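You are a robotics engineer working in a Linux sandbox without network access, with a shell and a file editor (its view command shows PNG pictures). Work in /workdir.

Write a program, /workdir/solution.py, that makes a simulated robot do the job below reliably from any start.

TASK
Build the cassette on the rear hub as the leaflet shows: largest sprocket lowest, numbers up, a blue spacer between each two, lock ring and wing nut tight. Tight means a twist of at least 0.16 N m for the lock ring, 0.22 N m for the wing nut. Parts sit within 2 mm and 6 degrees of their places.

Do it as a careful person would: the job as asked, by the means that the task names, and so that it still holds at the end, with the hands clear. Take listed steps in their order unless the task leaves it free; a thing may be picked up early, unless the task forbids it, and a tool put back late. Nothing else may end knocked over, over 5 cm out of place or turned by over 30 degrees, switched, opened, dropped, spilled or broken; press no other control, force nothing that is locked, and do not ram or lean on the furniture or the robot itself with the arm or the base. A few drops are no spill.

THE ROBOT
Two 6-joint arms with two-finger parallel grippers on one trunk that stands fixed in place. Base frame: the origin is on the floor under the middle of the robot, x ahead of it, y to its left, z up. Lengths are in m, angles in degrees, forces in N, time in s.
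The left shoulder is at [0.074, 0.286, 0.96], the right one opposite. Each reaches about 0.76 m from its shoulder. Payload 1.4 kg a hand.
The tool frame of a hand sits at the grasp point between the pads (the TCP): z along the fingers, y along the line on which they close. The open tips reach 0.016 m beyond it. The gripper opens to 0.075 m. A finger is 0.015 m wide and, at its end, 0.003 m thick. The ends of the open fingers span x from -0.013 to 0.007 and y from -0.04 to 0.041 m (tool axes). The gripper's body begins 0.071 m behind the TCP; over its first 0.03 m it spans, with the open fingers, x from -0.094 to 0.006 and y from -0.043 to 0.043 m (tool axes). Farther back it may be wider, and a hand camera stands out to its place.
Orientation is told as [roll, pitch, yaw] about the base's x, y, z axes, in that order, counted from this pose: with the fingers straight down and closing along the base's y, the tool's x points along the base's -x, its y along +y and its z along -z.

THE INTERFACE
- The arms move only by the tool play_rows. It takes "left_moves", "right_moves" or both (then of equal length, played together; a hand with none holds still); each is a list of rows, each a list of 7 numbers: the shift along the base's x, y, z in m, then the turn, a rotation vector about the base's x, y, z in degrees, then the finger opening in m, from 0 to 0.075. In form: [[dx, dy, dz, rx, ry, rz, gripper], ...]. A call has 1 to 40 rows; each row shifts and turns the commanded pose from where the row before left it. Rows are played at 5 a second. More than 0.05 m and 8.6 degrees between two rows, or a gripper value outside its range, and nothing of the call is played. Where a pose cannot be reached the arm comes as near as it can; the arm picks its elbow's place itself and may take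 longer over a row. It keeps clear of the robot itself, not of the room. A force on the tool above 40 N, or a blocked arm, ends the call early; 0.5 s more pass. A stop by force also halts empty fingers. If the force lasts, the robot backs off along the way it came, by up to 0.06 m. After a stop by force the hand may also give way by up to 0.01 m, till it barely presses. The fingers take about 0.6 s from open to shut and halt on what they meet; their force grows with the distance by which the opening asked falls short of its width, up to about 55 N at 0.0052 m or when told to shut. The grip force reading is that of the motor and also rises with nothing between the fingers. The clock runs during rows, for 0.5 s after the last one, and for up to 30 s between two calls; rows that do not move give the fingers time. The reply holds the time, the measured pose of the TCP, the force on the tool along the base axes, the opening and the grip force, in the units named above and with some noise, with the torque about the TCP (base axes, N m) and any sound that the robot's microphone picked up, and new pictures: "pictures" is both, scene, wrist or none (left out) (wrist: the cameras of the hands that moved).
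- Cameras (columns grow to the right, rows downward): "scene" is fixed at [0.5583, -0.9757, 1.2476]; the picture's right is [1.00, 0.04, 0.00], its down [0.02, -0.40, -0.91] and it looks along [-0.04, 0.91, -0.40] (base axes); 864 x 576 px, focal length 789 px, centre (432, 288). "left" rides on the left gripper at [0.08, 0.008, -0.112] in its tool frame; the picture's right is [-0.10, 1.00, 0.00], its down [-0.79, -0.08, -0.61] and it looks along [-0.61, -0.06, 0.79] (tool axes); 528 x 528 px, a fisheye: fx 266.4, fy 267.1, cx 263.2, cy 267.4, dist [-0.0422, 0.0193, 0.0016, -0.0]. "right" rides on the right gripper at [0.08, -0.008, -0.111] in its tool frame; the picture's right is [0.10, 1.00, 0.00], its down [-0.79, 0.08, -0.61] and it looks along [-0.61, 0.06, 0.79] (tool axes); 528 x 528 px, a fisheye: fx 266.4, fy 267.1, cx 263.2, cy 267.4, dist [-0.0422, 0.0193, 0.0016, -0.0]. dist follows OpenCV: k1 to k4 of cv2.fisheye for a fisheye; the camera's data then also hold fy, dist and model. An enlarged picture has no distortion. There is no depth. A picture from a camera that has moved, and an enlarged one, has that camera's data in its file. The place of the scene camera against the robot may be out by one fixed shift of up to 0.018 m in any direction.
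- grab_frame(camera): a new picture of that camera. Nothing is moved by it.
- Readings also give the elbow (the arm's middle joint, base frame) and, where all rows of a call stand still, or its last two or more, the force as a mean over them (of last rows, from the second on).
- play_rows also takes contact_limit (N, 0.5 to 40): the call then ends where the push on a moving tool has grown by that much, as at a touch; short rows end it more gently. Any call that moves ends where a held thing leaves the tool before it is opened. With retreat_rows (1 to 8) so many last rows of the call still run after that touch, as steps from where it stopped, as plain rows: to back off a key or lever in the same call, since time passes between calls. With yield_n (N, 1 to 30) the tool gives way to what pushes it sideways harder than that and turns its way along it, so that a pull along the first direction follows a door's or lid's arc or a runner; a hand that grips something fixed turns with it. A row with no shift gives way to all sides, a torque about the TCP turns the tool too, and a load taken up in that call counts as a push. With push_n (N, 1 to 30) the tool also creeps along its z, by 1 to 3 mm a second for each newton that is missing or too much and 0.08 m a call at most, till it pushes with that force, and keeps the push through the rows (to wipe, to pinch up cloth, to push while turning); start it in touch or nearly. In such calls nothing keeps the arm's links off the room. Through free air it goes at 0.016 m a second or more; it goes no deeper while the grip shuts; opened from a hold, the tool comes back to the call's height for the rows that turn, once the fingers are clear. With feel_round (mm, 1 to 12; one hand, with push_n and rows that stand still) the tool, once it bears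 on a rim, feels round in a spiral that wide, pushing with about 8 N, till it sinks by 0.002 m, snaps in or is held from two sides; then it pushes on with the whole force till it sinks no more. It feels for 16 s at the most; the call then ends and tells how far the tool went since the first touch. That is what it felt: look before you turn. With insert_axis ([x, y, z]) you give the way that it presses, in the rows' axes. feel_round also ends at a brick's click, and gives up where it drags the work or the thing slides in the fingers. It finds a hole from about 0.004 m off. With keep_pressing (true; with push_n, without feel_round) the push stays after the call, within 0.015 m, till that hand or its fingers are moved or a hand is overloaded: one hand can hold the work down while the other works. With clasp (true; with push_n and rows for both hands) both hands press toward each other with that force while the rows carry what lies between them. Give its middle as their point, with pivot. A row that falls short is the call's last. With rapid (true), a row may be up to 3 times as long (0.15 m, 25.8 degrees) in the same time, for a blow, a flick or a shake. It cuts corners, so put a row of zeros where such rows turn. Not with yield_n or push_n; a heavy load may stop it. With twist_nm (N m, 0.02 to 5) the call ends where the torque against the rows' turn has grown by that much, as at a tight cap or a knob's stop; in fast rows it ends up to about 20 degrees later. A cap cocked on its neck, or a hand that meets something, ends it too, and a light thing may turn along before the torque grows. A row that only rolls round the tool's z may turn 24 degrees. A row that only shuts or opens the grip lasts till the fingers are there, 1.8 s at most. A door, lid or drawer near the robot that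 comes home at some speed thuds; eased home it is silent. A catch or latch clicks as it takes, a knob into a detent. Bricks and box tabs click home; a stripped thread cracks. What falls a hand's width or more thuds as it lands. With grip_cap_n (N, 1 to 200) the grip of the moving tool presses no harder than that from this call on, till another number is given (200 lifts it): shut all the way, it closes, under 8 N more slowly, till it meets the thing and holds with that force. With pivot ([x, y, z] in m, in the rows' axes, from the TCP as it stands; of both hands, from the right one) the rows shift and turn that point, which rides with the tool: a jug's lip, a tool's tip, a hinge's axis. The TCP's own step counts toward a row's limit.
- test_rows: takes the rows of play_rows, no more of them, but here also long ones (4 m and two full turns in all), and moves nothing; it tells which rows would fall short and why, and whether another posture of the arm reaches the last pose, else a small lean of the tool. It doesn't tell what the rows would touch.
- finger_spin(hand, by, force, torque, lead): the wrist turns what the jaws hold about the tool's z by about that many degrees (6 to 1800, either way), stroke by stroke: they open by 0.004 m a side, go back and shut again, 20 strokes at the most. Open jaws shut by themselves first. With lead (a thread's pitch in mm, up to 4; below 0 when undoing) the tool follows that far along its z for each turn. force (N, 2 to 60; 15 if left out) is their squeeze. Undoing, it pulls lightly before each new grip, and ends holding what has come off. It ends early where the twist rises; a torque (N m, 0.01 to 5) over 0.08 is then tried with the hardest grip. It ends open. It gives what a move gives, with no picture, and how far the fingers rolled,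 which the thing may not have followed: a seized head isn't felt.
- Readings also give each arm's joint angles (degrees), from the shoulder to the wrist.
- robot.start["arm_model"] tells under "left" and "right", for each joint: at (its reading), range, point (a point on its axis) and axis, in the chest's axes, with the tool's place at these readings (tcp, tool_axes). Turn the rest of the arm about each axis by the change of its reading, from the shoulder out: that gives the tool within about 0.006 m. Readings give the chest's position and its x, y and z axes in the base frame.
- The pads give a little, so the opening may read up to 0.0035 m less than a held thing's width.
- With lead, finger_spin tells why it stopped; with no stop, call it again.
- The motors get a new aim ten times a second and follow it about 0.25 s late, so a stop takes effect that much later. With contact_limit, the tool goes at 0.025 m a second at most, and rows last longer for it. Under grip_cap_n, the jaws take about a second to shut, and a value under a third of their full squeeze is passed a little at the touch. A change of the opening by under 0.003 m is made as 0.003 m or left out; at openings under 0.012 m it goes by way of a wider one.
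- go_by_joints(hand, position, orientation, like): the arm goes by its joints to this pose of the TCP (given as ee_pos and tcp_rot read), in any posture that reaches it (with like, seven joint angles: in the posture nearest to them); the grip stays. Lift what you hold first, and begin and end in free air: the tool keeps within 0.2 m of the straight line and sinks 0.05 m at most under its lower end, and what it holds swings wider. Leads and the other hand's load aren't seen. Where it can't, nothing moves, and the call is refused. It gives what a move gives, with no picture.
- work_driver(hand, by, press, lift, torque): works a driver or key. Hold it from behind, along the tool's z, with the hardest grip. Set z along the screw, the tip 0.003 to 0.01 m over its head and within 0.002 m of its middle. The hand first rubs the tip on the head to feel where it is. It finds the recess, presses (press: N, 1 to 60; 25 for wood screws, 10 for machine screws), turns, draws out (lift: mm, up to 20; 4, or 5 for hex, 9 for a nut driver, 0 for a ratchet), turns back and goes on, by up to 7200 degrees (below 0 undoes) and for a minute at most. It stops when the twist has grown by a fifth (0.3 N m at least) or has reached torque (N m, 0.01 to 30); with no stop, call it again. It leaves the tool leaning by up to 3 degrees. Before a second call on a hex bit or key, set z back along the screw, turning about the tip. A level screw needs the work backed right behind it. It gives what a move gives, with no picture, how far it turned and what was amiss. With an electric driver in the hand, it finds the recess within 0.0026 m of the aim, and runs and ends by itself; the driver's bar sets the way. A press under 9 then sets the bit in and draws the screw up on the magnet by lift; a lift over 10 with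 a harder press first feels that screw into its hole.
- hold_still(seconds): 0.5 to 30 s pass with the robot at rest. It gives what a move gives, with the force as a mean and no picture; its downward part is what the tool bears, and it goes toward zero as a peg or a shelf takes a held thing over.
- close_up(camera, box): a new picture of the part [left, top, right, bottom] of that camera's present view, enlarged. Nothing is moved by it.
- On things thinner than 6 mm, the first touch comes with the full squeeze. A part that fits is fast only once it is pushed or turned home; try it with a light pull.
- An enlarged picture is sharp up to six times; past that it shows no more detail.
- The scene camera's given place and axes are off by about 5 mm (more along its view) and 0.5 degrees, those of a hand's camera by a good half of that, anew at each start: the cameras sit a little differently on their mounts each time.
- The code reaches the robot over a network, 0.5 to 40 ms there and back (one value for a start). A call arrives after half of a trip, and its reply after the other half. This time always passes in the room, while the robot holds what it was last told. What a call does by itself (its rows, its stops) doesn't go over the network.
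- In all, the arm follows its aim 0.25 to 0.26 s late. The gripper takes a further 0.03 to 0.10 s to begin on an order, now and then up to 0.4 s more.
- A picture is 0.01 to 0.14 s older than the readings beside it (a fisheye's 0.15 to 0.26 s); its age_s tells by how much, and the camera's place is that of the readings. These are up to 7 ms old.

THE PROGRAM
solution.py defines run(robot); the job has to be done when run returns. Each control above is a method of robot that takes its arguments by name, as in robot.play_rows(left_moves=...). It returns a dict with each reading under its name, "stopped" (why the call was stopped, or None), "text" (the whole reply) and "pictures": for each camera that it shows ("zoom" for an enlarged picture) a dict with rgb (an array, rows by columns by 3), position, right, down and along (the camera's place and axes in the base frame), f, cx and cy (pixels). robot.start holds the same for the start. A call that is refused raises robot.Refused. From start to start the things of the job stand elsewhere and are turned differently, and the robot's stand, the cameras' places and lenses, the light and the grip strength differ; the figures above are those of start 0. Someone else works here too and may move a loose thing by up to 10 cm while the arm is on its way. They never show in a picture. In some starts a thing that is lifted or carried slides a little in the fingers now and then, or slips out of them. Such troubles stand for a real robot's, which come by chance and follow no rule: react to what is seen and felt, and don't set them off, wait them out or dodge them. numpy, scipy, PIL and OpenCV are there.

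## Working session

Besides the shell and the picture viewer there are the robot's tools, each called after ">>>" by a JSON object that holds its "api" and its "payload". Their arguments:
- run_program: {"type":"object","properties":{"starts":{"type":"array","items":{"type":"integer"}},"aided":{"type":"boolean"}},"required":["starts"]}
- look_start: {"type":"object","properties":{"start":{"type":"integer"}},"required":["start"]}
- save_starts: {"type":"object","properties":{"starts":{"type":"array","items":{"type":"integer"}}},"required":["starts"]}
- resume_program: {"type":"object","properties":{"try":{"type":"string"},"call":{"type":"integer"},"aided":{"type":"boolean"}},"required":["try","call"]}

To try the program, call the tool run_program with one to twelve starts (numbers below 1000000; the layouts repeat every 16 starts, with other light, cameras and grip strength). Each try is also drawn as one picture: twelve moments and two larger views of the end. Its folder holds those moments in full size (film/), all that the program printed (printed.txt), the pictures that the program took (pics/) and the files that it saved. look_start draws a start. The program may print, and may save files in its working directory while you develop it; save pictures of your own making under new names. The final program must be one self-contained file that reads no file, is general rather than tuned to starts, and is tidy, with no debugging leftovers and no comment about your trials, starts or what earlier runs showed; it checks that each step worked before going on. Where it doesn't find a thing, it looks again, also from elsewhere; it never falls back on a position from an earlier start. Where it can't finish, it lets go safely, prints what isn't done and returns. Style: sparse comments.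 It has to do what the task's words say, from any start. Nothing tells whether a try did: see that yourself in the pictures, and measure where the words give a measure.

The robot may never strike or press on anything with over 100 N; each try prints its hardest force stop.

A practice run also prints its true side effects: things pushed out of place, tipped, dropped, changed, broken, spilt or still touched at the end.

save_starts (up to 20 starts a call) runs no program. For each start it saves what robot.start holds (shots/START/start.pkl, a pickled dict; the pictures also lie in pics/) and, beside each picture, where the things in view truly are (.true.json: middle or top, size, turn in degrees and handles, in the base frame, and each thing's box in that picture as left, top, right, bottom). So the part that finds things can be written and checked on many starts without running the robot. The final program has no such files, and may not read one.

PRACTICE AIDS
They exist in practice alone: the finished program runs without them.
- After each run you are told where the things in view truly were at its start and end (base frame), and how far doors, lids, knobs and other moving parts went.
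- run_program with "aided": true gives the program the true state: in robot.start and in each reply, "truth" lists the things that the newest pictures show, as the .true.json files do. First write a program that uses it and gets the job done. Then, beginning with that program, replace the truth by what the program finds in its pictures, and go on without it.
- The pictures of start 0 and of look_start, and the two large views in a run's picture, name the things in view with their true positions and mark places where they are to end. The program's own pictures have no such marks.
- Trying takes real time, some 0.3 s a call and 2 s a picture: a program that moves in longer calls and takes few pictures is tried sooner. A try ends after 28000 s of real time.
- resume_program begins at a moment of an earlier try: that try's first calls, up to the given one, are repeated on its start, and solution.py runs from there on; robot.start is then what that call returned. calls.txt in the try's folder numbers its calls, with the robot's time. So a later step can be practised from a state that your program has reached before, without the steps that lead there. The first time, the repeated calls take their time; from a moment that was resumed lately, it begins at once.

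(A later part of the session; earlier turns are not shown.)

```bash
cd /workdir && cat src/g_hold.py src/h_job.py src/i_fit.py
```

```text
# ---------------------------------------------------------------- ways to hold a part

TIP_WIDTH = 11.8 * MM


class Hold:
    """tool: the tool's pose in the part's frame. width: of what lies between the pads."""

    def __init__(self, tool, width, force, clear=7 * MM):
        self.tool, self.width, self.force, self.opening = tool, width, force, min(OPEN, width + 2 * clear)
        self.low = (tool @ CORNER)[2]


def leaning(turn, lean, at, depth):
    """A tool pose with a level closing line, whose pads pass through a point and reach so deep under it."""
    slope = max(sin(lean) / cos(lean), 1e-3)
    back = depth * slope
    front = min(depth / slope, TIP_WIDTH / cos(lean) - back)
    R = attitude(turn, lean)
    return Pose(at - heading(turn) * (front - back) / 2 - depth * Z - R @ CORNER, R)


def rim_holds(part, lean):
    """Across the part, from above."""
    turns, width, height, depth = range(0, 360, 10), 2 * part.radius, 0.0, 2 * MM
    if isinstance(part, Sprocket):
        turns, width = range(10, 360, 20), width * cos(10)
    elif part.name == "lock ring":
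        height = 4.5 * MM
    elif part.name == "sleeve":
        height, depth = 18 * MM, 4 * MM
    elif part.name == "wing nut":
        turns, height = (0, 180), 4 * MM
    return [Hold(leaning(turn, lean, height * Z, depth), width, 25) for turn in turns]


def strain(arm, pose):
    q, spare = inverse(arm.base, pose)
    return max(0, 18 - spare) * 2 + 0.15 * abs(q[4]) + 0.04 * abs(q[5]) if spare > 5 else np.inf


def easiest(arm, room, choices):
    """Of (poses, opening, label), the clear one that strains the arm least: (strain, label)."""
    rated = [(max(strain(arm, pose) for pose in choice[0]), choice) for choice in choices]
    for cost, (poses, opening, label) in sorted(rated, key=lambda r: r[0]):
        if cost < np.inf and all(room.fits(arm, pose, opening)[1] > 2 * MM for pose in poses):
            return cost, label
    return np.inf, None


# ---------------------------------------------------------------- fetching a part

ABOVE = 0.045


def fuse(sightings):
    """The mean of (position, direction of view, weight); a camera tells distance least well."""
    infos = [weight * (np.eye(3) - 0.97 * np.outer(ray, ray)) for _, ray, weight in sightings]
    return np.linalg.solve(sum(infos), sum(info @ p for info, (p, _, _) in zip(infos, sightings)))


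class Carrier(Bench):
    """One arm carries a part while the other one's camera watches the hub.

    The arms disagree by millimetres, so each has its own pose of the hub, for watching and for working.
    """

    def __init__(self, robot):
        super().__init__(robot)
        self.arm = self.eye = self.part = self.hold = self.held = self.yaw = None
        self.posts, self.watched, self.sites = {}, {}, {}

    def plan(self, part):
        best = (np.inf,)
        for lean, arm in itertools.product(range(0, 61, 4), self.arms.values()):
            if lean < best[0]:
                room = self.room(arm, part, alone=True)
                tools = [(part.pose @ hold.tool, hold) for hold in rim_holds(part, lean)]
                cost, hold = easiest(arm, room, [([t, t.shifted(ABOVE * Z)], h.opening, h) for t, h in tools])
                if hold:
                    more, yaw = self.plan_turn(arm, part, hold)
                    best = min(best, (lean + max(cost, more), arm, hold, yaw), key=lambda b: b[0])
        if best[0] == np.inf:
            raise Failed(f"no arm can bring the {part.name} to the hub")
        self.part, (_, self.arm, self.hold, self.yaw) = part, best
        self.eye = self.arms[OTHER[self.arm.name]]

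    def tools_at_hub(self, part, hold, yaw):
        return [self.hub @ flat(z * Z, yaw) @ hold.tool for z in (ABOVE, max(part.seat, 0) + 6 * MM)]

    def plan_turn(self, arm, part, hold):
        turns = np.arange(0, 360, SPLINE if isinstance(part, Sprocket) else 10)
        choices = [(self.tools_at_hub(part, hold, yaw), hold.opening, yaw) for yaw in turns]
        return easiest(arm, Room(self.table, [], []), choices)

    def find_again(self):
        """Finds the part from above the place where it was seen."""
        arm, part = self.arm, self.part
        view = arm.close_up(part.pose @ part.hull, 0.035)
        for radius in (0.016, 0.035):
            fit = part.find([view], part.turned(part.pose), radius, 3, [arm.blind()])
            if fit.score > GOOD and part.has_colour(view, fit.pose):
                twins = [p for p in self.parts if p.name == part.name and p.pose is not None and p not in self.built]
                min(twins, key=lambda p: norm(p.pose.p - fit.pose.p)).pose = part.pose
                part.pose = fit.pose
                return
        part.pose = None
        raise Failed(f"the {part.name} is not where it was")

    def look_closely(self, pose, radius, tilt):
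        arm, part = self.arm, self.part
        view = arm.close_up(pose @ part.hull, radius + 3 * MM)
        return locate([view], part.shape, [pose], radius, (tilt, tilt, 2 if part.period else 0.01), [arm.blind()])

    def pick(self):
        arm, part, hold = self.arm, self.part, self.hold
        arm.grip(hold.opening)
        self.go(arm, (part.pose @ hold.tool).shifted(ABOVE * Z))
        self.find_again()
        if part.height < 5 * MM:
            part.pose = arm.learn_tilt(part.pose, 0.04 / part.radius)
        arm.glide((part.pose @ hold.tool).shifted(0.012 * Z))
        fit = self.look_closely(part.pose, 5 * MM, 2)
        log('close', '%.2f' % fit.score, brief(part.pose.inv @ fit.pose))
        if fit.score < GOOD:
            raise Failed(f"the {part.name} has moved")
        part.pose = fit.pose
        arm.settle(part.pose @ hold.tool, along=0.7 * MM, tries=8)
        self.held = arm.pose.inv @ part.pose
        arm.grip(0, hold.force)
        if abs(arm.width - hold.width) > 5 * MM:
            raise Failed(f"the fingers missed the {part.name}")
        arm.glide(arm.target.shifted(ABOVE * Z))
        part.pose, arm.load = None, self.held @ part.hull
        self.check_held()

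    def check_held(self):
        arm, part = self.arm, self.part
        fit = self.look_closely(arm.pose @ self.held, 4 * MM, 4)
        log('held', '%.2f' % fit.score, brief(self.held.inv @ arm.pose.inv @ fit.pose), 'w %.1f' % (arm.width * 1000), 'corner', (fit.pose.inv @ arm.pose @ CORNER) * 1000)
        if fit.score > GOOD:
            self.held = arm.pose.inv @ fit.pose

    def stack(self):
        """The hub with what is on it."""
        bodies = [Placed(body, self.hub.inv @ part.pose) for part in self.built[-4:] for body in part.shape.bodies]
        return Shape([*AXLE, *FREEHUB, *bodies, *(FLANGE if len(self.built) < 4 else [])], BARREL)

    def watch(self):
        """Brings the other camera to where it sees the hub's top past the carrying hand, and finds the hub."""
        arm, eye = self.arm, self.eye
        tools = self.tools_at_hub(self.part, self.hold, self.yaw)
        room, hand = self.room(eye, alone=True), hand_shape(self.hold.width)
        room.balls = np.vstack([arm_balls(arm.base, arm.joints(tool), OPEN, arm.load) for tool in tools])
        rings = self.hub @ np.vstack([0.016 * RING + z * Z for z in (0, 0.01, 0.03)])
        choices = lookouts(eye, self.hub.p, (0.21, 0.24, 0.28, 0.33), (40, 30, 22), (0, 25, -25), (25, 8), (0, 50, -50, 90, -90))
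        for pose in itertools.chain(self.posts.get(eye.name, ()), choices):
            spare, gap = room.fits(eye, pose, OPEN)
            camera = (pose @ eye.mount).p
            if spare > 6 and gap > 0.015 and all(hand.hides(t.inv @ rings, t.inv @ camera).mean() < 0.3 for t in tools):
                break
        else:
            raise Failed("there is no place to watch from")
        self.posts[eye.name] = [pose]
        if eye.opening < OPEN:
            eye.grip(OPEN)
        if norm(eye.target.p - pose.p) > 5 * MM or norm(step(eye.target, pose)[3:]) > 5:
            self.go(eye, pose)
        radius, guess = (0.008, self.watched[eye.name]) if eye.name in self.watched else (0.022, self.hub)
        view = eye.close_up(guess @ np.array([[0, 0, AXLE_TOP], [0, 0, -0.045]]), 0.018 + radius)
        fit = locate([view], self.stack(), [guess], radius, (2, 2, 2), [eye.blind(), arm.blind()])
        log('hub', eye.name, '%.2f' % fit.score, brief(fit.pose))
        if fit.score < 0.4:
            raise Failed("the hub is not where it was")
        self.watched[eye.name] = fit.pose

    def tool_for(self, pose):
        """The tool's pose that brings the held part to a pose in the hub's frame."""
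        return self.sites.get(self.arm.name, self.hub) @ pose @ self.held.inv

    def sight(self, radius):
        """The held part's pose in the hub's frame."""
        arm, part, stack = self.arm, self.part, self.stack()
        arm.rest()
        guess, hub = arm.pose @ self.held, self.sites.get(arm.name, self.hub)
        points = np.vstack([guess @ part.hull, hub @ (0.02 * RING - 0.025 * Z), hub @ (AXLE_TOP * Z)])
        view = arm.close_up(points, radius)
        slack, others = (4, 4, 2 if part.period else 0.01), [arm.blind(), (stack, hub)]
        own = locate([view], part.shape, [guess], 3 * MM, slack, others)
        if own.score < 0.6:
            swung = [guess.turned(a * arm.pose.R[:, 1]) for a in range(-15, 16, 3)]
            own = max(own, locate([view], part.shape, swung, 4 * MM, slack, others, tries=8), key=lambda fit: fit.score)
        if own.score < 0.4:
            raise Failed(f"the {part.name} is not in the fingers")
        self.held = arm.pose.inv @ own.pose
        slack = 2 if radius > 8 * MM else 0.5
        under = locate([view], stack, [hub], radius, [slack] * 3, [arm.blind(), (part.shape, own.pose)], tries=5)
        if under.score < 0.35:
            raise Failed("the hub is not where it was")
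        self.sites[arm.name] = under.pose
        found = under.pose.inv @ own.pose
        log('  own', '%.2f %.2f' % (own.score, under.score), brief(found), 'slip', (guess.inv @ own.pose).p * 1000, 'site', (hub.inv @ under.pose).p * 1000, arm.force)
        if DEV_EYE:
            eye = self.eye
            hub = self.watched[eye.name]
            guess = hub @ found
            fingers = [Placed(body, self.held.inv) for body in hand_shape(arm.width).solids]
            v = eye.close_up(guess @ part.hull, 6 * MM)
            fit = locate([v], Shape(part.shape.bodies, fingers), [guess], 4 * MM, (2, 2, 2 if part.period else .01), [eye.blind(), (stack, hub)])
            g = hub.inv @ fit.pose; rays = [unit(hub.R.T @ (fit.pose.p - v.pose.p)), unit(under.pose.R.T @ (own.pose.p - view.pose.p))]
            I = [np.eye(3) - np.outer(r, r) for r in rays]; p = np.linalg.solve(I[0] + I[1], I[0] @ g.p + I[1] @ found.p)
            log('     eye %.2f' % fit.score, 'tri', p * 1000, 'depth err own %.2f eye %.2f' % ((found.p - p) @ rays[1] * 1000, (g.p - p) @ rays[0] * 1000), 'miss %.2f' % (norm(I[1] @ (found.p - p)) * 2000))
            record('pair', name=part.name, views=[slim(view), slim(v)], hubs=[under.pose, hub], poses=[found, g], stack=stack, hand=(hand_shape(arm.width), found @ self.held.inv))
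        return found

    def bring(self):
        if DEV_EYE:
            self.watch()
        first = self.arm.name not in self.sites
        self.go(self.arm, self.tool_for(flat(ABOVE * Z, self.yaw)))
        self.sight(0.022 if first else 0.01)

    def line_up(self, goal, within):
        for _ in range(4):
            self.arm.settle(self.tool_for(goal), within)
            miss = step(self.sight(4 * MM), goal)
            if norm(miss[:2]) < 1.3 * within and abs(miss[2]) < 2 * within and norm(miss[3:]) < 2500 * within:
                return


# ---------------------------------------------------------------- putting a part on the hub

def ramp(first, *legs):
    """Rows of numbers that run from one set to the next; a leg ends with its count of rows."""
    rows = [first]
    for *values, count in legs:
        rows += list(np.linspace(rows[-1], values, count + 1)[1:])
    return rows[1:]


class Fitter(Carrier):
    def at(self, height):
        return flat(height * Z, self.yaw)

    def hook(self, mouth, tilt):
        """Dips the near side of the bore past what begins at this height, draws it up to that and levels it."""
        arm, hub = self.arm, self.sites[self.arm.name]
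        out = unit(hub.R.T @ (hub.p - arm.base) * [1, 1, 0])

        def tool(back, height, share, pull, press):
            pose = self.at(mouth + height * MM).shifted(-back * MM * out).turned(share * tilt * np.cross(out, Z))
            return bent(arm.base, self.tool_for(pose), hub.R @ (pull * out - press * Z))

        arm.settle(tool(3.5, 6, 1, 0, 0), 1.2 * MM, 3 * MM)
        arm.trace([tool(*row) for row in ramp(
            (3.5, 5, 1, 0, 0), (3.5, 0, 1, 0, 0, 2), (3.5, 0, 1, 0, 2, 3), (0, 0, 1, 0, 2, 3), (0, 0, 1, 2, 2, 3),
            (0, -1, 0.4, 2, 2, 4), (0, -2, 0, 1.5, 2, 3), (0, -6, 0, 0, 1, 4))])
        return self.sight(6 * MM)

    def let_go(self):
        arm = self.arm
        arm.grip(self.hold.opening)
        arm.load = np.zeros((0, 3))
        arm.glide(arm.target.shifted(Z * (self.tool_for(self.at(ABOVE)).p[2] - arm.target.p[2])), 0.4)

    def seated(self):
        arm, part, stack = self.arm, self.part, self.stack()
        hub = self.sites[arm.name]
        view = arm.close_up(np.vstack([hub @ self.at(part.seat) @ part.hull, hub @ (AXLE_TOP * Z)]), 6 * MM)
        hub = locate([view], stack, [hub], 4 * MM, [0.5] * 3, [arm.blind(), (part.shape, hub @ self.at(part.seat))]).pose
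        fit = locate([view], part.shape, [hub @ self.at(part.seat)], 3 * MM, (2, 2, 3 if part.period else 0.01),
                     [arm.blind(), (stack, hub)])
        found = hub.inv @ fit.pose
        log('seated?', '%.2f' % fit.score, brief(found), 'seat', part.seat * 1000)
        return fit.score > 0.4 and abs(found.p[2] - part.seat) < 1.8 * MM and found.tilt < 4
```

```bash
cd /workdir && cat src/b_vision.py src/c_parts.py
```

```text
# ---------------------------------------------------------------- pictures

class View:
    """A picture and the pose of its camera."""

    def __init__(self, picture, pose):
        self.rgb, self.pose = picture["rgb"], pose
        self.smooth = cv2.GaussianBlur(self.rgb.astype(np.float32), (0, 0), 0.8)
        self.focal = np.array([picture["f"], picture.get("fy", picture["f"])])
        self.centre = np.array([picture["cx"], picture["cy"]])
        self.dist = picture["dist"] if picture.get("model") == "fisheye" else None

    def project(self, points):
        d = self.pose.inv @ points
        if self.dist is None:
            scale = 1 / np.maximum(d[..., 2], MM)
        else:
            r = np.hypot(d[..., 0], d[..., 1]) + 1e-12
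            t = np.arctan2(r, d[..., 2])
            scale = t * np.polyval([*self.dist[::-1], 1], t * t) / r
        return d[..., :2] * scale[..., None] * self.focal + self.centre

    def shows(self, px, margin=2):
        size = np.array(self.rgb.shape[1::-1])
        return ((px > margin) & (px < size - 1 - margin)).all(-1)

    def pixel_size(self, point):
        across = self.pose.R[:, 0] if self.dist is None else unit(np.cross(point - self.pose.p, self.pose.R[:, 1]))
        return MM / norm(self.project(point + MM * across) - self.project(point))

    def grain(self, shrink):
        """Edge direction as a doubled angle, of length near 1 where there is a clear edge."""
        image = cv2.resize(np.sqrt(self.rgb.astype(np.float32)) * 16, None, fx=shrink, fy=shrink,
                           interpolation=cv2.INTER_AREA)
        gx, gy = (cv2.Sobel(image, -1, k, 1 - k) / 8 for k in (1, 0))
        field = np.dstack([(gx * gx - gy * gy).sum(2), (2 * gx * gy).sum(2)])
        return cv2.GaussianBlur(field / ((gx * gx + gy * gy).sum(2, keepdims=True) + 60), (0, 0), 0.8)


def overhead(view, centre, half, pixel=0.7 * MM):
    """The view as a camera in the same place would give it, looking straight down."""
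    offsets = np.arange(-half, half, pixel)
    px = view.project(centre + offsets[None, :, None] * X - offsets[:, None, None] * Y)
    foot = (view.pose.p - centre) / pixel
    return View({"rgb": sample(view.rgb, px), "f": foot[2], "cx": half / pixel + foot[0], "cy": half / pixel - foot[1]},
                Pose(view.pose.p, np.diag([1.0, -1.0, -1.0])))


def camera_pose(picture):
    axes = np.array([picture["right"], picture["down"], picture["along"]], float).T
    u, _, vt = np.linalg.svd(axes)
    return Pose(picture["position"], u @ vt)


def sample(image, px):
    px = px.astype(np.float32)
    return cv2.remap(image, px[..., 0], px[..., 1], cv2.INTER_LINEAR, borderMode=cv2.BORDER_REPLICATE)


# ---------------------------------------------------------------- shapes

ANGLES = np.arange(0, 360, 0.25)


class Outline:
    """A closed curve, given by its radius (mm) at each of ANGLES."""

    def __init__(self, radius, step=1.0):
        self.radius = (radius + 0 * ANGLES) * MM
        curve = heading(ANGLES) * self.radius[:, None]
        curve = np.vstack([curve, curve[:1]])
        run = np.r_[0, np.linalg.norm(np.diff(curve, axis=0), axis=1).cumsum()]
        at = np.linspace(0, run[-1], int(run[-1] / (step * MM)), endpoint=False)
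        before, self.points, after = (
            np.stack([np.interp(at + d, run, c, period=run[-1]) for c in curve.T], -1)
            for d in (-0.4 * MM, 0, 0.4 * MM))
        self.out = unit(np.cross(after - before, Z))
        smooth = np.linalg.norm(after - before, axis=1) > 0.75 * MM
        self.points, self.out = self.points[smooth], self.out[smooth]

    def beyond(self, points):
        """How far the points lie outside, radially."""
        k = np.rint(atan(points[..., 1], points[..., 0]) * 4).astype(int) % len(ANGLES)
        return np.hypot(points[..., 0], points[..., 1]) - self.radius[k]


class Prism:
    """A body round the z axis between two heights (mm), perhaps with a bore, holes and bevelled edges."""

    def __init__(self, low, high, rim, bore=None, holes=(), step=1.0, levels=(0, 1), bevel=0.0):
        self.low, self.high, self.levels, self.bevel = low * MM, high * MM, levels, bevel * MM
        self.rim = Outline(rim, step)
        self.bore = None if bore is None else Outline(bore, min(step, 0.7))
        self.radius = self.rim.radius.max()
        self.holes = [(np.array(at) * MM, Outline(r, step)) for at, r in holes]

    def hides(self, points, eye):
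        ray = eye - points
        rise = np.where(abs(ray[:, 2]) < 1e-9, 1e-9, ray[:, 2])
        skin = 0.1 * MM + self.bevel
        t = np.sort([(self.low + skin - points[:, 2]) / rise, (self.high - skin - points[:, 2]) / rise], 0)
        run = (ray[:, :2] ** 2).sum(1) + 1e-12
        middle, half = -(points[:, :2] * ray[:, :2]).sum(1) / run, self.radius / np.sqrt(run)
        first = np.maximum.reduce([t[0], middle - half, 0 * run])
        last = np.minimum.reduce([t[1], middle + half, 1 + 0 * run])
        way = points + np.linspace(first, last, 13)[..., None] * ray
        solid = self.rim.beyond(way) < -0.1 * MM
        if self.bore is not None:
            solid &= self.bore.beyond(way) > 0.1 * MM
        return solid.any(0) & (first < last)

    def edges(self, eye):
        """Edge points, their directions, and the way out of the body where it ends there."""
        curves = [(self.rim.points, self.rim.out)] + [(at + h.points, -h.out) for at, h in self.holes]
        if self.bore is not None:
            curves.append((self.bore.points, -self.bore.out))
        points, out = (np.vstack(c) for c in zip(*curves))
        along, facing = np.cross(Z, out), ((eye - points) * out).sum(1) > 0
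        found = [np.zeros((0, 9))]
        for level in self.levels:
            z, up = (self.low, self.high)[level], 2 * level - 1
            face = (eye[2] - z) * up > 0
            keep = facing | face
            way = np.where((facing != face)[:, None], unit(out + up * Z), 0)
            on_wall = (facing != face) & ((((eye - points - z * Z) * way).sum(1) > 0) == face)
            inset = np.where(on_wall[:, None], up * Z, out) * self.bevel
            found.append(np.hstack([points + z * Z - inset, along, way])[keep])
        if self.high - self.low > 4 * MM:
            rim = heading(ANGLES) * self.rim.radius[:, None]
            side = wrap(atan(eye[1] - rim[:, 1], eye[0] - rim[:, 0]) - azimuth(eye))
            heights = np.arange(self.low + MM, self.high - 0.9 * MM, 0.7 * MM)[:, None]
            for k in (side.argmin(), side.argmax()):
                found.append(np.r_[rim[k], Z, unit(rim[k])] + heights * np.r_[Z, np.zeros(6)])
        return np.vstack(found)


class Block:
    """A convex body with these corners (mm); only its outline is looked for."""

    def __init__(self, corners, step=0.5):
        hull = ConvexHull(np.array(list(corners)) * MM)
        self.planes, rows, faces = hull.equations, [], []
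        for face, neighbours in enumerate(hull.neighbors):
            for k, other in enumerate(neighbours):
                a, b = hull.points[np.delete(hull.simplices[face], k)]
                pair = self.planes[[face, other], :3]
                if other > face and pair[0] @ pair[1] < 0.9999:
                    for t in np.arange(0.4 * MM, norm(b - a) - 0.3 * MM, step * MM):
                        rows.append(np.r_[a + t * unit(b - a), unit(b - a), unit(pair.sum(0))])
                        faces.append((face, other))
        self.rows, self.faces = np.array(rows), np.array(faces)
        self.radius = np.hypot(*hull.points[:, :2].T).max()
        self.points = np.vstack([hull.points, self.rows[::round(12 / step), :3]])

    def hides(self, points, eye):
        here = points @ self.planes[:, :3].T + self.planes[:, 3] + 0.1 * MM
        rate = (eye - points) @ self.planes[:, :3].T + 1e-12
        t = -here / rate
        return np.where(rate < 0, t, 0).max(1).clip(0) < np.where(rate > 0, t, 1).min(1).clip(None, 1)

    def edges(self, eye):
        front = (self.planes @ np.r_[eye, 1] > 0)[self.faces]
        return self.rows[front[:, 0] != front[:, 1]]


class Placed:
    """A body at a pose within a shape."""

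    def __init__(self, body, pose):
        self.body, self.pose, self.back, self.radius = body, pose, pose.inv, body.radius

    def hides(self, points, eye):
        return self.body.hides(self.back @ points, self.back @ eye)

    def edges(self, eye):
        e = self.body.edges(self.back @ eye)
        return np.hstack([self.pose @ e[:, :3], e[:, 3:6] @ self.pose.R.T, e[:, 6:] @ self.pose.R.T])


class Shape:
    """Bodies that belong together; the hidden ones only block the view."""

    def __init__(self, bodies, hidden=()):
        self.bodies, self.solids = bodies, [*bodies, *hidden]
        self.radius = max(body.radius for body in bodies)

    def hides(self, points, eye):
        hidden = np.zeros(len(points), bool)
        for body in self.solids:
            hidden[~hidden] = body.hides(points[~hidden], eye)
        return hidden

    def edges(self, view, pose, others=()):
        """What the view should show: points in the shape's frame, pixels, normals, which are outline."""
        eye = pose.inv @ view.pose.p
        e = np.vstack([body.edges(eye) for body in self.bodies])
        e = e[view.shows(view.project(pose @ e[:, :3]))]
        e = e[~self.hides(e[:, :3], eye)]
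        for shape, at in others:
            e = e[~shape.hides(at.inv @ pose @ e[:, :3], at.inv @ view.pose.p)]
        px = view.project(pose @ e[:, :3])
        along, out = (view.project(pose @ (e[:, :3] + 0.1 * MM * e[:, k:k + 3])) - px for k in (3, 6))
        normal = unit(along[:, ::-1] * [1, -1])
        side = (normal * out).sum(1)
        return e[:, :3], px, normal * np.where(side < 0, -1, 1)[:, None], abs(side) > 1e-9


# ---------------------------------------------------------------- fitting shapes to pictures

def correlate(field, px, normal):
    """How well the edges match the field, for each shift."""
    low = np.floor(px.min(0)).astype(int)
    at = np.rint(px - low).astype(int)
    template = np.zeros((*(at.max(0) + 1)[::-1], 2), np.float32)
    doubled = np.stack([normal[:, 0] ** 2 - normal[:, 1] ** 2, 2 * normal[:, 0] * normal[:, 1]], -1)
    np.add.at(template, (at[:, 1], at[:, 0]), doubled / len(px))
    return cv2.matchTemplate(field, template, cv2.TM_CCORR)


def summits(score, count, apart):
    """The highest points of a map, as (value, pixel)."""
    score = score.copy()
    for _ in range(count):
        _, best, _, at = cv2.minMaxLoc(score)
        cv2.circle(score, at, int(apart), -1, -1)
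        yield best, np.array(at)


def search(view, shape, guesses, radius, others=(), count=1):
    """Slides each guess across the view; gives (match, pose) where they match best, the best first."""
    size = view.pixel_size(guesses[0].p)
    shrink = min(1.0, size / (0.45 * MM))
    reach, field = int(radius / size * shrink) + 2, view.grain(shrink)
    field = np.pad(field, ((reach + 2, reach + 2),) * 2 + ((0, 0),))
    found = []
    for guess in guesses:
        _, px, normal, _ = shape.edges(view, guess, others)
        if len(px) < 20:
            continue
        px = (px + 0.5) * shrink - 0.5
        low, high = np.floor(px.min(0)).astype(int) + 2, np.rint(px.max(0)).astype(int) + 2 * reach + 3
        score = correlate(field[low[1]:high[1], low[0]:high[0]], px, normal)
        across = view.pose.R.T[:2] * MM
        gain = view.project(guess.p + across) - view.project(guess.p)
        for best, at in summits(score, count, shape.radius / size * shrink):
            found.append((best, guess.shifted(np.linalg.solve(gain.T, (at - reach) / shrink) @ across)))
    return sorted(found, key=lambda f: -f[0])


def edge_peaks(image, px, normal, span):
    """Along each normal: the offsets of the edges met, and their strength."""
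    steps = np.arange(-span - 1, span + 1.1, 0.5)
    line = px[:, None] + steps[:, None] * normal[:, None]
    along = normal[:, None, ::-1] * [1, -1]
    across = sample(image, line + 0.5 * normal[:, None]) - sample(image, line - 0.5 * normal[:, None])
    slant = sample(image, line + 0.5 * along) - sample(image, line - 0.5 * along)
    s = np.linalg.norm(across, axis=2)
    before, here, after = s[:, :-2], s[:, 1:-1], s[:, 2:]
    peak = (here > before) & (here >= after) & (np.linalg.norm(slant, axis=2)[:, 1:-1] < 0.5 * here)
    offset = steps[1:-1] + 0.25 * (before - after) / np.minimum(before + after - 2 * here, -1e-6)
    return np.where(peak, offset, 0), np.where(peak, here ** 2 / (here ** 2 + 40), 0)


def agreement(view, shape, pose, others=()):
    """How well the shape's edges meet those in the view, as it stands."""
    _, px, normal, _ = shape.edges(view, pose, others)
    if not len(px):
        return 0.0
    offset, strength = edge_peaks(view.smooth, px, normal, 3)
    return (strength / (1 + (offset / 1.2) ** 2)).max(1).mean()


class Fit:
    """The pose at which a shape's edges meet those in the views.

    loose: how far the guess may be out, in m along and in degrees about its own axes.
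    score: the share of the edges that were found. doubt: the covariance of the position.
    """

    def __init__(self, views, shape, guess, loose, others=(), spans=(8, 5, 3, 2, 2), start=None):
        self.pose, self.score, self.doubt = start or guess, 0.0, np.eye(3)
        self.guess, self.prior, self.swell = guess, np.diag(1 / np.r_[loose, 0.5] ** 2), 0.0
        for span in spans:
            edges = [shape.edges(view, self.pose, others) for view in views]
            if min(len(e[0]) for e in edges) < 12:
                self.score = 0.0
                return
            peaks = [edge_peaks(view.smooth, e[1], e[2], span) for view, e in zip(views, edges)]
            offset, strength = (np.vstack(p) for p in zip(*peaks))
            outline = np.hstack([e[3] for e in edges])
            for width in (0.6 * span, 0.45 * span, 0.35 * span):
                self.step(views, edges, offset, strength, outline, width)

    def step(self, views, edges, offset, strength, outline, width):
        def shown(pose):
            return np.hstack([((v.project(pose @ p) - px) * n).sum(1) for v, (p, px, n, _) in zip(views, edges)])

        def moved(x):
            return self.pose @ Pose(x[:3], rot(x[3:6]))

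        now, nudge = shown(self.pose), np.r_[[0.01 * MM] * 3, [0.02] * 3]
        slope = np.stack([(shown(moved(d)) - now) / d.sum() for d in np.diag(nudge)] + [outline], -1)
        miss = offset - (now + self.swell * outline)[:, None]
        weight = strength / (1 + (miss / width) ** 2) ** 2
        rows, best = np.arange(len(now)), weight.argmax(1)
        miss, weight = miss[rows, best], weight[rows, best] * np.where(outline, 1.0, 0.4)
        close = (abs(miss) < 1.0) * np.minimum(1, 3 * strength[rows, best])
        self.score = float(np.average(close, weights=np.where(outline, 1.0, 0.4)))
        off = self.guess.inv @ self.pose
        weighted = slope.T * weight / (2 * width ** 2)
        info = weighted @ slope + self.prior
        x = np.linalg.solve(info, weighted @ miss - self.prior @ np.r_[off.p, rotvec(off.R), self.swell])
        self.doubt = self.pose.R @ np.linalg.inv(info)[:3, :3] @ self.pose.R.T
        self.pose, self.swell = moved(x), self.swell + x[6]


def locate(views, shape, guesses, radius, slack=(1, 1, 1), others=(), tries=3):
    """The best fit within a radius of any of the guesses, turned from it by about the slack."""
    ray = guesses[0].p - views[0].pose.p
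    pace = max(np.clip(1.2 * MM * norm(ray) / shape.radius, 3 * MM, 10 * MM), len(guesses) * radius / 60)
    depths = np.arange(-int(radius / pace), int(radius / pace) + 1) * pace
    starts = search(views[0], shape, [g.shifted(unit(ray) * d) for d in depths for g in guesses], radius, others)
    fits = []
    for _, start in starts[:tries] or [(0, guesses[0])]:
        guess = min(guesses, key=lambda g: norm(g.R - start.R))
        fits.append(Fit(views, shape, guess, [radius] * 3 + list(slack), others, start=start))
    return max(fits, key=lambda fit: fit.score)


# ---------------------------------------------------------------- the parts

TOOTH = (0, 0.08, 0.16, 0.24, 0.32, 0.425, 0.5), (-3.85, -3.7, -3.25, -2.35, -0.7, 2.1, 2.25)
SPLINE = 40.0


def notched(count, width, radius, notch):
    """Radii of a circle with evenly spread notches, the first on the x axis."""
    return np.where(abs(radius * sin(wrap(ANGLES, 360 / count))) < width / 2, notch, radius)


def oblong(length, width):
    return 0.5 / np.maximum(abs(cos(ANGLES)) / length, abs(sin(ANGLES)) / width)


def blueness(rgb):
    return np.log((2 * rgb[..., 2] + 16) / (rgb[..., 0] + rgb[..., 1] + 16))


class Part:
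    """Its frame lies in the middle of its underside.

    seat: its height on the hub (mm), from the top of the freehub.
    period: the turn after which its outline repeats, 0 if it is round.
    stand: how far over the table it is laid out (mm).
    """

    likely = 0.36

    def __init__(self, name, bodies, seat, period=0.0, stand=21.0, colour=None):
        self.name, self.shape, self.seat, self.period = name, Shape(bodies), seat * MM, period
        self.radius, self.height, self.stand, self.colour = bodies[0].radius, bodies[0].high, stand * MM, colour
        self.outline, self.pose = self.shape, None
        rim = heading(np.arange(0, 360, 30)) * self.radius
        self.hull = np.vstack([rim, rim + Z * self.height] + [b.points for b in bodies if isinstance(b, Block)])
        self.middle = Z * self.hull[:, 2].max() / 2
        self.face = heading(np.arange(0, 360, 15)) * (bodies[0].bore.radius.max() + 1.4 * MM) + Z * self.height

    def turned(self, pose, doubt=180.0, apart=1.4 * MM):
        """The pose in each turn that needs trying when its own is known to within so many degrees."""
        half = min(doubt, self.period / 2)
        count = int(np.radians(half) * self.shape.radius / apart + 0.5)
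        return [pose @ flat(0 * Z, k * half / (count + 0.5)) for k in range(-count, count + 1)]

    def spots(self, view, point, count):
        """Where it may lie round a point of an overhead view: (match, guesses)."""
        guesses = self.turned(flat(point), apart=2.5 * MM)
        return [(match, self.turned(pose)) for match, pose in search(view, self.outline, guesses, 0.075, count=count)
                if match > self.likely and self.has_colour(view, pose)]

    def has_colour(self, view, pose):
        if self.colour is None:
            return True
        rgb = sample(view.rgb, view.project(pose @ self.face)[None])[0].astype(float)
        return np.mean(self.colour(*rgb.T)) > 0.5

    def find(self, views, guesses, radius, tilt, others=()):
        """Its fit, when nothing sure is known of its turn."""
        return locate(views, self.outline, guesses, radius, (tilt, tilt, 8 if self.period else 0.01), others)


class Sprocket(Part):
    likely = 0.24

    def __init__(self, teeth, seat):
        pitch = 360 / teeth
        circle = 6.35 / sin(pitch / 2)
        rim = circle + np.interp(abs(wrap(ANGLES, pitch)) / pitch, *TOOTH)
        holes = [((circle - 13.25) * heading(a), 4.2) for a in range(10, 360, 40) if teeth > 20]
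        super().__init__(f"{teeth}-tooth sprocket", [Prism(0, 2, rim, notched(9, 4.4, 17.6, 16.3), holes)], seat, pitch)
        self.teeth, self.outline = teeth, Shape([Prism(0, 2, rim)])

    def find(self, views, guesses, radius, tilt, others=()):
        """Fits the teeth, then tries each of them for the one at which the splines begin."""
        pose = super().find(views, guesses, radius, tilt, others).pose
        turns = [pose @ flat(0 * Z, k * self.period) for k in range(self.teeth // np.gcd(self.teeth, 9))]
        pose = max(turns, key=lambda turn: agreement(views[0], self.shape, turn, others))
        return Fit(views, self.shape, pose, [2 * MM] * 3 + [tilt, tilt, 2], others, spans=(3, 2))


class Tall(Part):
    """A part that may have fallen over. tone: 1 if it is bluer than the wood, -1 if yellower."""

    def __init__(self, name, bodies, seat, period, stand, tone):
        super().__init__(name, bodies, seat, period, stand)
        self.tone = tone

    def postures(self, point):
        middle = Pose(-self.middle)
        tips = [(45, 0), (68, 0), (90, 0), (90, 17), (90, -17), (112, 0)] if self.period else [(90, 0)]
        return self.turned(flat(point) @ middle, apart=2.5 * MM) + [
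            flat(point, yaw) @ Pose(R=rot(X * tip) @ rot(Z * roll)) @ middle
            for tip, roll in tips for yaw in range(0, 360 if self.period else 180, 15)]

    def spots(self, view, point, count):
        tone = blueness(cv2.GaussianBlur(view.smooth, (0, 0), 1))
        wood = tone[(view.smooth[..., 0] > view.smooth[..., 1]) & (tone < -0.25)]
        odd = (tone - np.median(np.r_[wood, 0])) * self.tone > 0.22
        odd = cv2.morphologyEx(odd.astype(np.uint8), cv2.MORPH_OPEN, np.ones((4, 4)))
        _, _, boxes, middles = cv2.connectedComponentsWithStats(cv2.dilate(odd, np.ones((5, 5))))
        size, found = view.pixel_size(point), []
        for box, middle in zip(boxes[1:], middles[1:]):
            off = (middle - view.project(point)) * [size, -size]
            fill = box[4] * size ** 2 / (self.shape.radius * 2 * self.hull[:, 2].max())
            if abs(off).max() < 0.075 and 0.25 < fill < 2 and box[2:4].max() * size < 2 * self.shape.radius + 0.025:
                found.append((0.2 - abs(off).max(), self.postures(point + np.r_[off, 0.01])))
        return found

    def has_colour(self, view, pose):
        inside = pose @ (np.vstack([0.7 * self.radius * RING + Z * self.height * share for share in (0.3, 0.7)]))
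        around = pose @ self.middle + (self.shape.radius + 0.01) * heading(np.arange(0, 360, 15))
        inside, around = (np.median(blueness(sample(view.smooth, view.project(p)[None]))) for p in (inside, around))
        return (inside - around) * self.tone > 0.2

    def find(self, views, guesses, radius, tilt, others=()):
        slack = (12, 12, 12 if self.period else 0.01)
        return locate(views, self.shape, guesses, radius, slack, others, tries=6)


def all_parts():
    parts = [Part("spoke guard", [Prism(0, 2, 68.5, 17.6)], -38)]
    for k, teeth in enumerate((32, 28, 24, 21, 18, 16, 14, 12)):
        if k:
            parts.append(Part("spacer", [Prism(0, 3, 21.0, 17.6, step=0.7, bevel=0.5)], 5 * k - 39, stand=23,
                              colour=lambda r, g, b: b > 0.95 * r))
        parts.append(Sprocket(teeth, 5 * k - 36))
    ring = [Prism(0, 8.9, 20.2 + 0.42 * cos(30 * ANGLES), 10.45, step=0.7), Prism(-4.2, 0, 14.0, 10.45, levels=(0,))]
    wing = [(7.7, 2.3), (21, 9.3), (23.5, 19.5), (21.5, 22), (14.5, 22), (7.7, 11.5)]
    wings = [Block((s * r, y, z) for r, z in wing for y in (-2, 2)) for s in (1, -1)]
    return parts + [
        Part("lock ring", ring, 1.3, 12, stand=13, colour=lambda r, g, b: r - g > 2 * (g - b) + 15),
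        Tall("sleeve", [Prism(0, 25.5, 8.3, 5.5, step=0.5, bevel=0.25)], -8.5, 0, stand=3, tone=-1),
        Part("washer", [Prism(0, 2, 10.9, 5.45, step=0.5, bevel=0.3)], 17, stand=22),
        Tall("wing nut", [Prism(0, 11.5, 9.0, 5.25, step=0.5), *wings], 19, 180, stand=9, tone=1)]


AXLE_TOP, HUB_HEIGHT = 0.0285, 0.15
AXLE = [Prism(-8, 26.2, 4.93, levels=()), Prism(26.2, 28.5, 4.05, step=0.4, levels=(1,))]
FREEHUB = [Prism(-38, -1.5, notched(9, 5.7, 17.4, 15.0), step=0.7), Prism(-38, -12, 16.0, levels=(0,)),
           Prism(-12, 0, 16.0, 13.6, levels=(1,), bevel=0.45)]
FLANGE = [Prism(-43.6, -38, 21.03),
          Prism(-46.9, -43.6, 29.05, holes=[(24.5 * heading(a), 1.25) for a in np.arange(16) * 22.5])]
BARREL = [Prism(-101, -46.8, 17.0, levels=()), Prism(-104, -101, 29.1), Prism(-135, -104, 19.0, levels=())]
FOOT = Prism(-150, -135, oblong(130, 100), step=3, levels=(1,))
HUB = Shape([*AXLE, *FREEHUB, *FLANGE, FOOT], BARREL)
RIBS = Shape(FREEHUB[:1], [*AXLE, *FREEHUB[1:], *FLANGE])


def green_feet(view, point):
    """Green oblongs in an overhead view that may be the hub's foot: (misfit, pose of the hub)."""
    red, green, blue = view.smooth.transpose(2, 0, 1)
    mask = ((green > 1.12 * red + 2) & (green > blue)).astype(np.uint8)
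    size, found = view.pixel_size(point), []
    for outline in cv2.findContours(mask, cv2.RETR_EXTERNAL, cv2.CHAIN_APPROX_SIMPLE)[0]:
        middle, sides, angle = cv2.minAreaRect(outline)
        misfit = norm(np.sort(sides) * size - [0.10, 0.13])
        if misfit < 0.05:
            at = point + np.r_[(middle - view.project(point)) * [size, -size], -FOOT.high]
            found.append((misfit, flat(at, -angle)))
    return found


# ---------------------------------------------------------------- the hand, in tool axes

TIP = [(4.5, 0, 16), (-5, 0, 16), (4.5, 2.9, 16), (-5, 2.9, 16), (5, 0, -4), (-21.5, 0, -4), (5, 7.3, -4), (-21.5, 4, -4)]
ROOT = [(5, 0, -3), (-20, 0, -3), (5, 7.2, -3), (-20, 4, -3), (6, 0, -66), (-74, 0, -66), (6, 25, -66), (-74, 10, -66)]
TIPS, ROOTS = ({s: Block(np.array(corners) * [1, s, 1], 0.3) for s in (1, -1)} for corners in (TIP, ROOT))
PALM = [Block(itertools.product((-94, 6), (-43, 43), (-101, -60)), 3),
        Block([(-44 + 32 * cos(a), 32 * sin(a), z) for a in range(0, 360, 45) for z in (-200, -101)], 3)]
CAMERA = [Block(itertools.product((76, 100), (-14, 14), (-136, -109)), 3),
          Block(itertools.product((-12, 76), (-5, 5), (-130, -120)), 3)]
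CORNER = np.array([6.8, 0.0, 16.2]) * MM


def hand_shape(width):
    tips, roots = ([Placed(blocks[s], Pose(Y * s * width / 2)) for s in (1, -1)] for blocks in (TIPS, ROOTS))
    return Shape(tips, roots + PALM)


def hand_points(width):
    fingers = [blocks[s].points + Y * s * width / 2 for blocks in (TIPS, ROOTS) for s in (1, -1)]
    return np.vstack(fingers + [block.points for block in PALM + CAMERA])
```

```bash
cd /workdir && cat src/e_room.py src/f_bench.py; cat exp/e15.py exp/e16.py
```

```text
# ---------------------------------------------------------------- keeping clear

PLATFORM_FRONT, PLATFORM_TOP = 0.165, 0.89


def arm_balls(base, q, opening, load=np.zeros((0, 3))):
    """Rows of x, y, z and radius that stand for the hand, its load and the arm's links."""
    pose, (_, elbow, bend, wrist) = forward(base, q)
    points = pose @ np.vstack([hand_points(opening), load])
    drum = wrist + 0.06 * np.cross(unit(wrist - bend), heading(q[0] + 90))
    links = np.vstack([np.linspace(elbow, bend, 7), wrist, drum])
    return np.vstack([np.c_[points, np.zeros(len(points))], np.c_[links, np.full(len(links), 0.042)]])


def balls_of(arm):
    return arm_balls(arm.base, arm.joints(arm.pose), arm.width, arm.load)


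class Room:
    """What an arm must not meet: the table, the robot's platform, upright posts and balls."""

    def __init__(self, table, posts, balls):
        self.table, self.posts, self.balls = table, np.reshape(posts, (-1, 5)), balls

    def gap(self, balls):
        p, r = balls[:, :3], balls[:, 3]
        gap = np.minimum(p[:, 2] - self.table, np.maximum(p[:, 0] - PLATFORM_FRONT, p[:, 2] - PLATFORM_TOP))
        if len(self.posts):
            radius, low, high = self.posts[:, 2:].T
            out = cdist(p[:, :2], self.posts[:, :2]) - radius
            gap = np.minimum(gap, np.maximum(out, np.maximum(low - p[:, 2:], p[:, 2:] - high)).min(1))
        if len(self.balls):
            gap = np.minimum(gap, (cdist(p, self.balls[:, :3]) - self.balls[:, 3]).min(1) - 0.015)
        return (gap - r).min()

    def fits(self, arm, pose, opening):
        """Degrees that the joints have to spare at a pose, and the gap left there."""
        q, spare = inverse(arm.base, pose)
        return spare, self.gap(arm_balls(arm.base, q, opening, arm.load)) if spare > 0 else -1.0

    def route(self, arm, goal, margin=0.025):
        """A clear way to the goal by the joints, bowed up and back as far as need be, or None."""
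        a, b = arm.joints(arm.target), arm.joints(goal)
        ends = [self.gap(arm_balls(arm.base, q, arm.width, arm.load)) for q in (a, b)]
        if ends[1] < 0:
            return None
        for lift, fold in ((0, 0), (8, 0), (8, 8), (16, 0), (16, 16), (28, 10), (28, 28), (45, 20), (45, 45)):
            t = np.linspace(0, 1, 3 + int(abs(b - a).max() + 2 * lift) // 4)[1:, None]
            bow = (1 - abs(2 * t - 1) ** 3) * [0, -lift - fold / 2, fold, lift - fold / 2, 0, 0]
            way = np.clip(a + t * (b - a) + bow, np.minimum(LOW + 3, b), np.maximum(HIGH - 3, b))
            poses = [forward(arm.base, q)[0] for q in way]
            needs = (min(margin, ends[0] + 0.15 * norm(pose.p - arm.target.p) - 0.003,
                         ends[1] + 0.15 * norm(pose.p - goal.p) - 0.003) for pose in poses)
            if all(self.gap(arm_balls(arm.base, q, arm.width, arm.load)) > need for q, need in zip(way, needs)):
                return poses
        return None


def lookouts(arm, point, distances, elevations, turns, dips, rolls=(0,)):
    """Poses from which the camera sees a point; dip is how far off the fingers' direction."""
    bearing = azimuth(point - arm.base)
    for distance, elevation, turn, dip, roll in itertools.product(distances, elevations, turns, dips, rolls):
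        ray = heading(bearing + turn) * cos(elevation) - Z * sin(elevation)
        R = rot(ray * roll) @ attitude(bearing + turn, 90 - elevation - dip)
        yield Pose(point - distance * ray - R @ arm.mount.p, R)


# ---------------------------------------------------------------- the bench and what is on it

TABLE, STANDS = 0.74, 0.021
CELL, GOOD = 0.25, 0.5
CELLS = [np.array([x, y, TABLE + STANDS]) for y in (0.42, 0.17, -0.08, -0.33) for x in (0.31, 0.56)]


class Bench:
    def __init__(self, robot):
        self.arms = {name: Arm(robot, name) for name in HANDS}
        self.parts, self.built, self.hub = all_parts(), [], None

    @property
    def table(self):
        return TABLE if self.hub is None else self.hub.p[2] - HUB_HEIGHT

    def room(self, arm, without=None, alone=False):
        balls = np.zeros((0, 4)) if alone else balls_of(self.arms[OTHER[arm.name]])
        if self.hub is None:
            return Room(TABLE + HUB_HEIGHT + AXLE_TOP + 0.01, [], balls)
        x, y, z = self.hub.p
        posts = [(x, y, r * MM, z + low * MM, z + high * MM) for r, low, high in
                 ((5, 0, 28), (17.5, -38, 0), (30, -135, -38), (82, -150, -133))]
        for part in self.parts:
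            if part.pose is not None and part is not without:
                points = part.pose @ part.hull
                middle = points.mean(0)
                reach = np.hypot(*(points - middle)[:, :2].T).max()
                posts.append((*middle[:2], reach, points[:, 2].min(), points[:, 2].max()))
        return Room(self.table, posts, balls)

    def go(self, arm, goal):
        """Moves through free air; the other arm makes way if it has to."""
        arm.rest_aim()
        way = self.room(arm).route(arm, goal)
        if way is None:
            self.park(self.arms[OTHER[arm.name]])
            way = self.room(arm).route(arm, goal)
        if way is None or not arm.follow(way):
            raise Failed(f"the {arm.name} arm has no clear way")

    def park(self, arm):
        bearing = 35 * SIDE[arm.name]
        goal = Pose(arm.base + 0.28 * heading(bearing) + 0.08 * Z, attitude(bearing, 15))
        arm.rest_aim()
        way = self.room(arm).route(arm, goal) or self.room(arm).route(arm, goal, 0.005)
        if way is None or not arm.follow(way):
            raise Failed(f"the {arm.name} arm cannot make way")

    def look_down_on(self, point, again=0):
        arm = min(self.arms.values(), key=lambda arm: norm(point - arm.base))
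        room = self.room(arm, alone=True)
        for pose in lookouts(arm, point, [0.38], range(70 - 10 * again, 30, -5), [(0, 25, -25)[again % 3]], [12]):
            spare, gap = room.fits(arm, pose, OPEN)
            if spare > 6 and gap > 0.025:
                self.go(arm, pose)
                return arm
        return None

    def taken(self, part, pose):
        return any(norm((other.pose @ other.middle - pose @ part.middle)[:2]) < other.radius + part.radius / 2 + 5 * MM
                   for other in self.parts if other.pose is not None)

    def scan(self, cell, wanted, again):
        """Looks over a cell for the wanted parts; gives the places where the hub may stand."""
        arm = self.look_down_on(cell, again)
        if arm is None:
            return []
        if arm.mount_score < 0.55:
            arm.calibrate()
        kinds, spots, feet, seen = [part.name for part in self.parts], [], [], []
        for dx, dy in itertools.product((-CELL / 4, CELL / 4), repeat=2):
            point = np.array([cell[0] + dx, cell[1] + dy, self.table])
            view = overhead(arm.close_up(point + 0.02 * Z + 0.125 * RING, 0), point + 0.015 * Z, 0.15)
            feet += green_feet(view, point + 0.015 * Z)
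            for part in {part.name: part for part in wanted}.values():
                for stand in [part.stand] + [3 * MM] * (again > 0 and part.stand > 10 * MM):
                    spots += [(*spot, part) for spot in part.spots(view, point + stand * Z, kinds.count(part.name))]
        missed, read, pose = [], arm.read, arm.pose
        for _, guesses, kind in sorted(spots, key=lambda spot: -spot[0]):
            part, at = next((p for p in wanted if p.name == kind.name and p.pose is None), None), guesses[0] @ kind.middle
            if part is None or self.taken(part, guesses[0]) or any(k is kind and norm(p - at) < 0.015 for k, p in missed):
                continue
            view = arm.close_up(at, part.shape.radius + 0.018)
            fit = part.find([view], guesses, 0.018, 3, [arm.blind()])
            if fit.score > GOOD and part.has_colour(view, fit.pose):
                part.pose = fit.pose
                seen.append((part, arm.pose.inv @ fit.pose))
            else:
                missed.append((kind, at))
        for part, held in seen:
            if part.height < 5 * MM and part.pose.tilt < 6:
                arm.learn_tilt(arm.pose @ held, 0.04 / part.radius)
        for part, held in seen:
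            part.pose = arm.pose @ held
        return [(misfit, arm.corrected(read) @ pose.inv @ foot) for misfit, foot in feet]

    def survey(self, near=None):
        """Finds the hub and each part whose place is not known, going over the bench up to three times."""
        for again in range(3):
            feet = []
            for cell in CELLS if near is None else sorted(CELLS, key=lambda cell: norm(cell - near)):
                wanted = [part for part in self.parts if part.pose is None]
                if wanted or self.hub is None and not any(misfit < 0.012 for misfit, _ in feet):
                    feet += self.scan(cell, wanted, again)
            for _, guess in sorted(feet, key=lambda foot: foot[0])[:4]:
                if self.hub is None:
                    self.find_hub(guess)
            lost = [part.name for part in self.parts if part.pose is None] + ["hub"] * (self.hub is None)
            if not lost:
                return
        raise Failed("cannot find the " + ", ".join(lost))

    def hub_views(self, hub):
        eye = self.arms["left"]
        return [eye.close_up(hub @ np.array([[0, 0, AXLE_TOP], [0, 0, -0.045]]), 0.03),
                eye.close_up(hub @ (0.08 * RING + FOOT.high * Z), 0.01)]

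    def find_hub(self, guess):
        eye = self.arms["left"]
        room = self.room(eye, alone=True)
        for pose in lookouts(eye, guess.p - 0.04 * Z, (0.3, 0.34, 0.38), (45, 40, 35), (0, 25, -25), [12]):
            spare, gap = room.fits(eye, pose, OPEN)
            if spare > 6 and gap > 0.015:
                self.go(eye, pose)
                views, blind = self.hub_views(guess), [eye.blind()]
                turns = [guess.turned(Z * (quarter + turn)) for quarter in (0, 90) for turn in range(-9, 10, 3)]
                foot = locate(views[1:], Shape([FOOT], BARREL), turns, 0.03, (1, 1, 3), blind, tries=5).pose
                fits = [locate(views, HUB, [foot @ flat(0 * Z, a)], 0.012, (3, 3, 2), blind) for a in (0, 180)]
                fit = max(fits, key=lambda fit: fit.score + 2 * agreement(views[0], RIBS, fit.pose, blind))
                if fit.score > 0.4:
                    self.hub = eye.learn_tilt(fit.pose, 0.3)
                return
def run(robot):
    robot=dev_start(robot); b=restore(Fitter); arm=b.arm; p=b.part
    try:
        z=5.5*MM
        holds=[h for h in rim_holds(p,0)]
        def T(h,z,a=0): return (b.sites['left']@flat(z*Z)@h.tool).turned(Z*a,b.sites['left'].p)
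        h=min(holds,key=lambda h:abs(arm.joints(T(h,z))[5]+70)); log(arm.joints(T(h,z)),arm.joints(T(h,z,-140)))
        arm.grip(h.opening); a0=azimuth((T(h,z).R@arm.pose.R.T)[:,0]); yaw=-79.4
        arm.follow([T(h,z,-a0*t) for t in np.linspace(1,0,12)])
        tight=0
        for k in range(16):
            b.held=arm.pose.inv@b.sites['left']@flat(z*Z,yaw); 
            v=arm.close_up(b.sites['left'].p,.03); hub=locate([v],b.stack(),[b.sites['left']],.006,(1,1,1),[arm.blind(),(p.shape,arm.pose@b.held)],tries=5).pose; b.sites['left']=hub
            f=locate([v],p.shape,p.turned(hub@flat(z*Z)),3*MM,(2,2,4),[arm.blind(),(b.stack(),hub)]); r=hub.inv@f.pose; z=r.p[2]; yaw=r.yaw
            log('RING %.2f'%f.score,brief(r),'hubyaw %.1f'%hub.yaw)
            if tight>1: break
            arm.settle(T(h,z),1.2*MM,1.5*MM); arm.grip(0,20); R0=arm.read.R; t0=arm.torque
            if tight==0:
                ok=arm.trace([T(h,z-a/360*MM,-a) for a in np.arange(7,141,7)],twist_nm=.15)
                turned=rotvec(arm.read.R@R0.T)[2]; log('   turned %.1f'%turned,'w %.1f'%(arm.width*1e3),t0,arm.torque,arm.force)
                if not ok: tight=1
            else:
                tight=2
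                for a in range(1,13):
                    arm.trace([T(h,z,-a*1.0)]*2); turned=rotvec(arm.read.R@R0.T)[2]; log('   cmd',a,'turned %.1f'%turned,arm.torque)
            arm.grip(h.opening); arm.follow([T(h,z,turned*t) for t in np.linspace(1,0,12)],1.4)
    except Exception: log(traceback.format_exc())
def run(robot):
    robot=dev_start(robot); b=restore(Fitter); arm=b.arm; p=b.part
    try:
        arm.note(robot.start); arm.aim=arm.read; z=1.35*MM
        def look():
            v=arm.close_up(b.sites['left'].p,.035); hub=locate([v],b.stack(),[b.sites['left']],.008,(1,1,3),[arm.blind(),(p.shape,b.sites['left']@flat(z*Z))],tries=5).pose; b.sites['left']=hub
            f=locate([v],p.shape,p.turned(hub@flat(z*Z)),3*MM,(2,2,4),[arm.blind(),(b.stack(),hub)]); r=hub.inv@f.pose
            log('RING %.2f'%f.score,brief(r),'hubyaw %.1f'%hub.yaw); return r
        look()
        def T(h,a=0): return (b.sites['left']@flat(z*Z)@h.tool).turned(Z*a,b.sites['left'].p)
        h=min(rim_holds(p,0),key=lambda h:abs(arm.joints(T(h))[5]+70))
        arm.settle(T(h),1.2*MM,1.5*MM); arm.grip(0,30); R0=arm.read.R; last=0
        for a in (3,6,10,15,20,25,30,35,40,50,60,70,80):
            arm.trace([T(h,-x) for x in np.linspace(last,a,5)[1:]]); last=a; arm.play(np.zeros((3,6)))
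            log('   cmd',a,'lag %.1f'%(a+rotvec(arm.read.R@R0.T)[2]),arm.torque,arm.force,'w %.1f'%(arm.width*1e3))
            if a in(20,40,60,80): r=look()
        arm.grip(h.opening); arm.glide(arm.target.shifted(.05*Z)); p.pose=b.hub@r; b.built.append(p)
        for p,mouth in ((b.parts[17],AXLE_TOP),(b.parts[18],AXLE_TOP)):
            b.plan(p); arm=b.arm; log('=====',p.name,arm.name,'lean %.0f'%np.degrees(np.arccos(-b.hold.tool.R[2,2])),'yaw',b.yaw)
            b.pick(); b.bring(); checkpoint(b,p.name)
            for k in range(3):
                r=b.hook(mouth,7)
                if r.p[2]<mouth-3*MM: break
                arm.glide(b.tool_for(b.at(mouth+8*MM)),.3)
            arm.glide(b.tool_for(b.at(max(p.seat+4*MM,0))),.15); b.sight(5*MM); b.let_go(); b.seated()
            arm.glide(arm.target.turned(Z*-70*np.sign(arm.joints(arm.target)[5]+.01)*-1,b.hub.p)); b.seated()
            p.pose=b.hub@b.at(p.seat); b.built.append(p)
    except Exception: log(traceback.format_exc())
```

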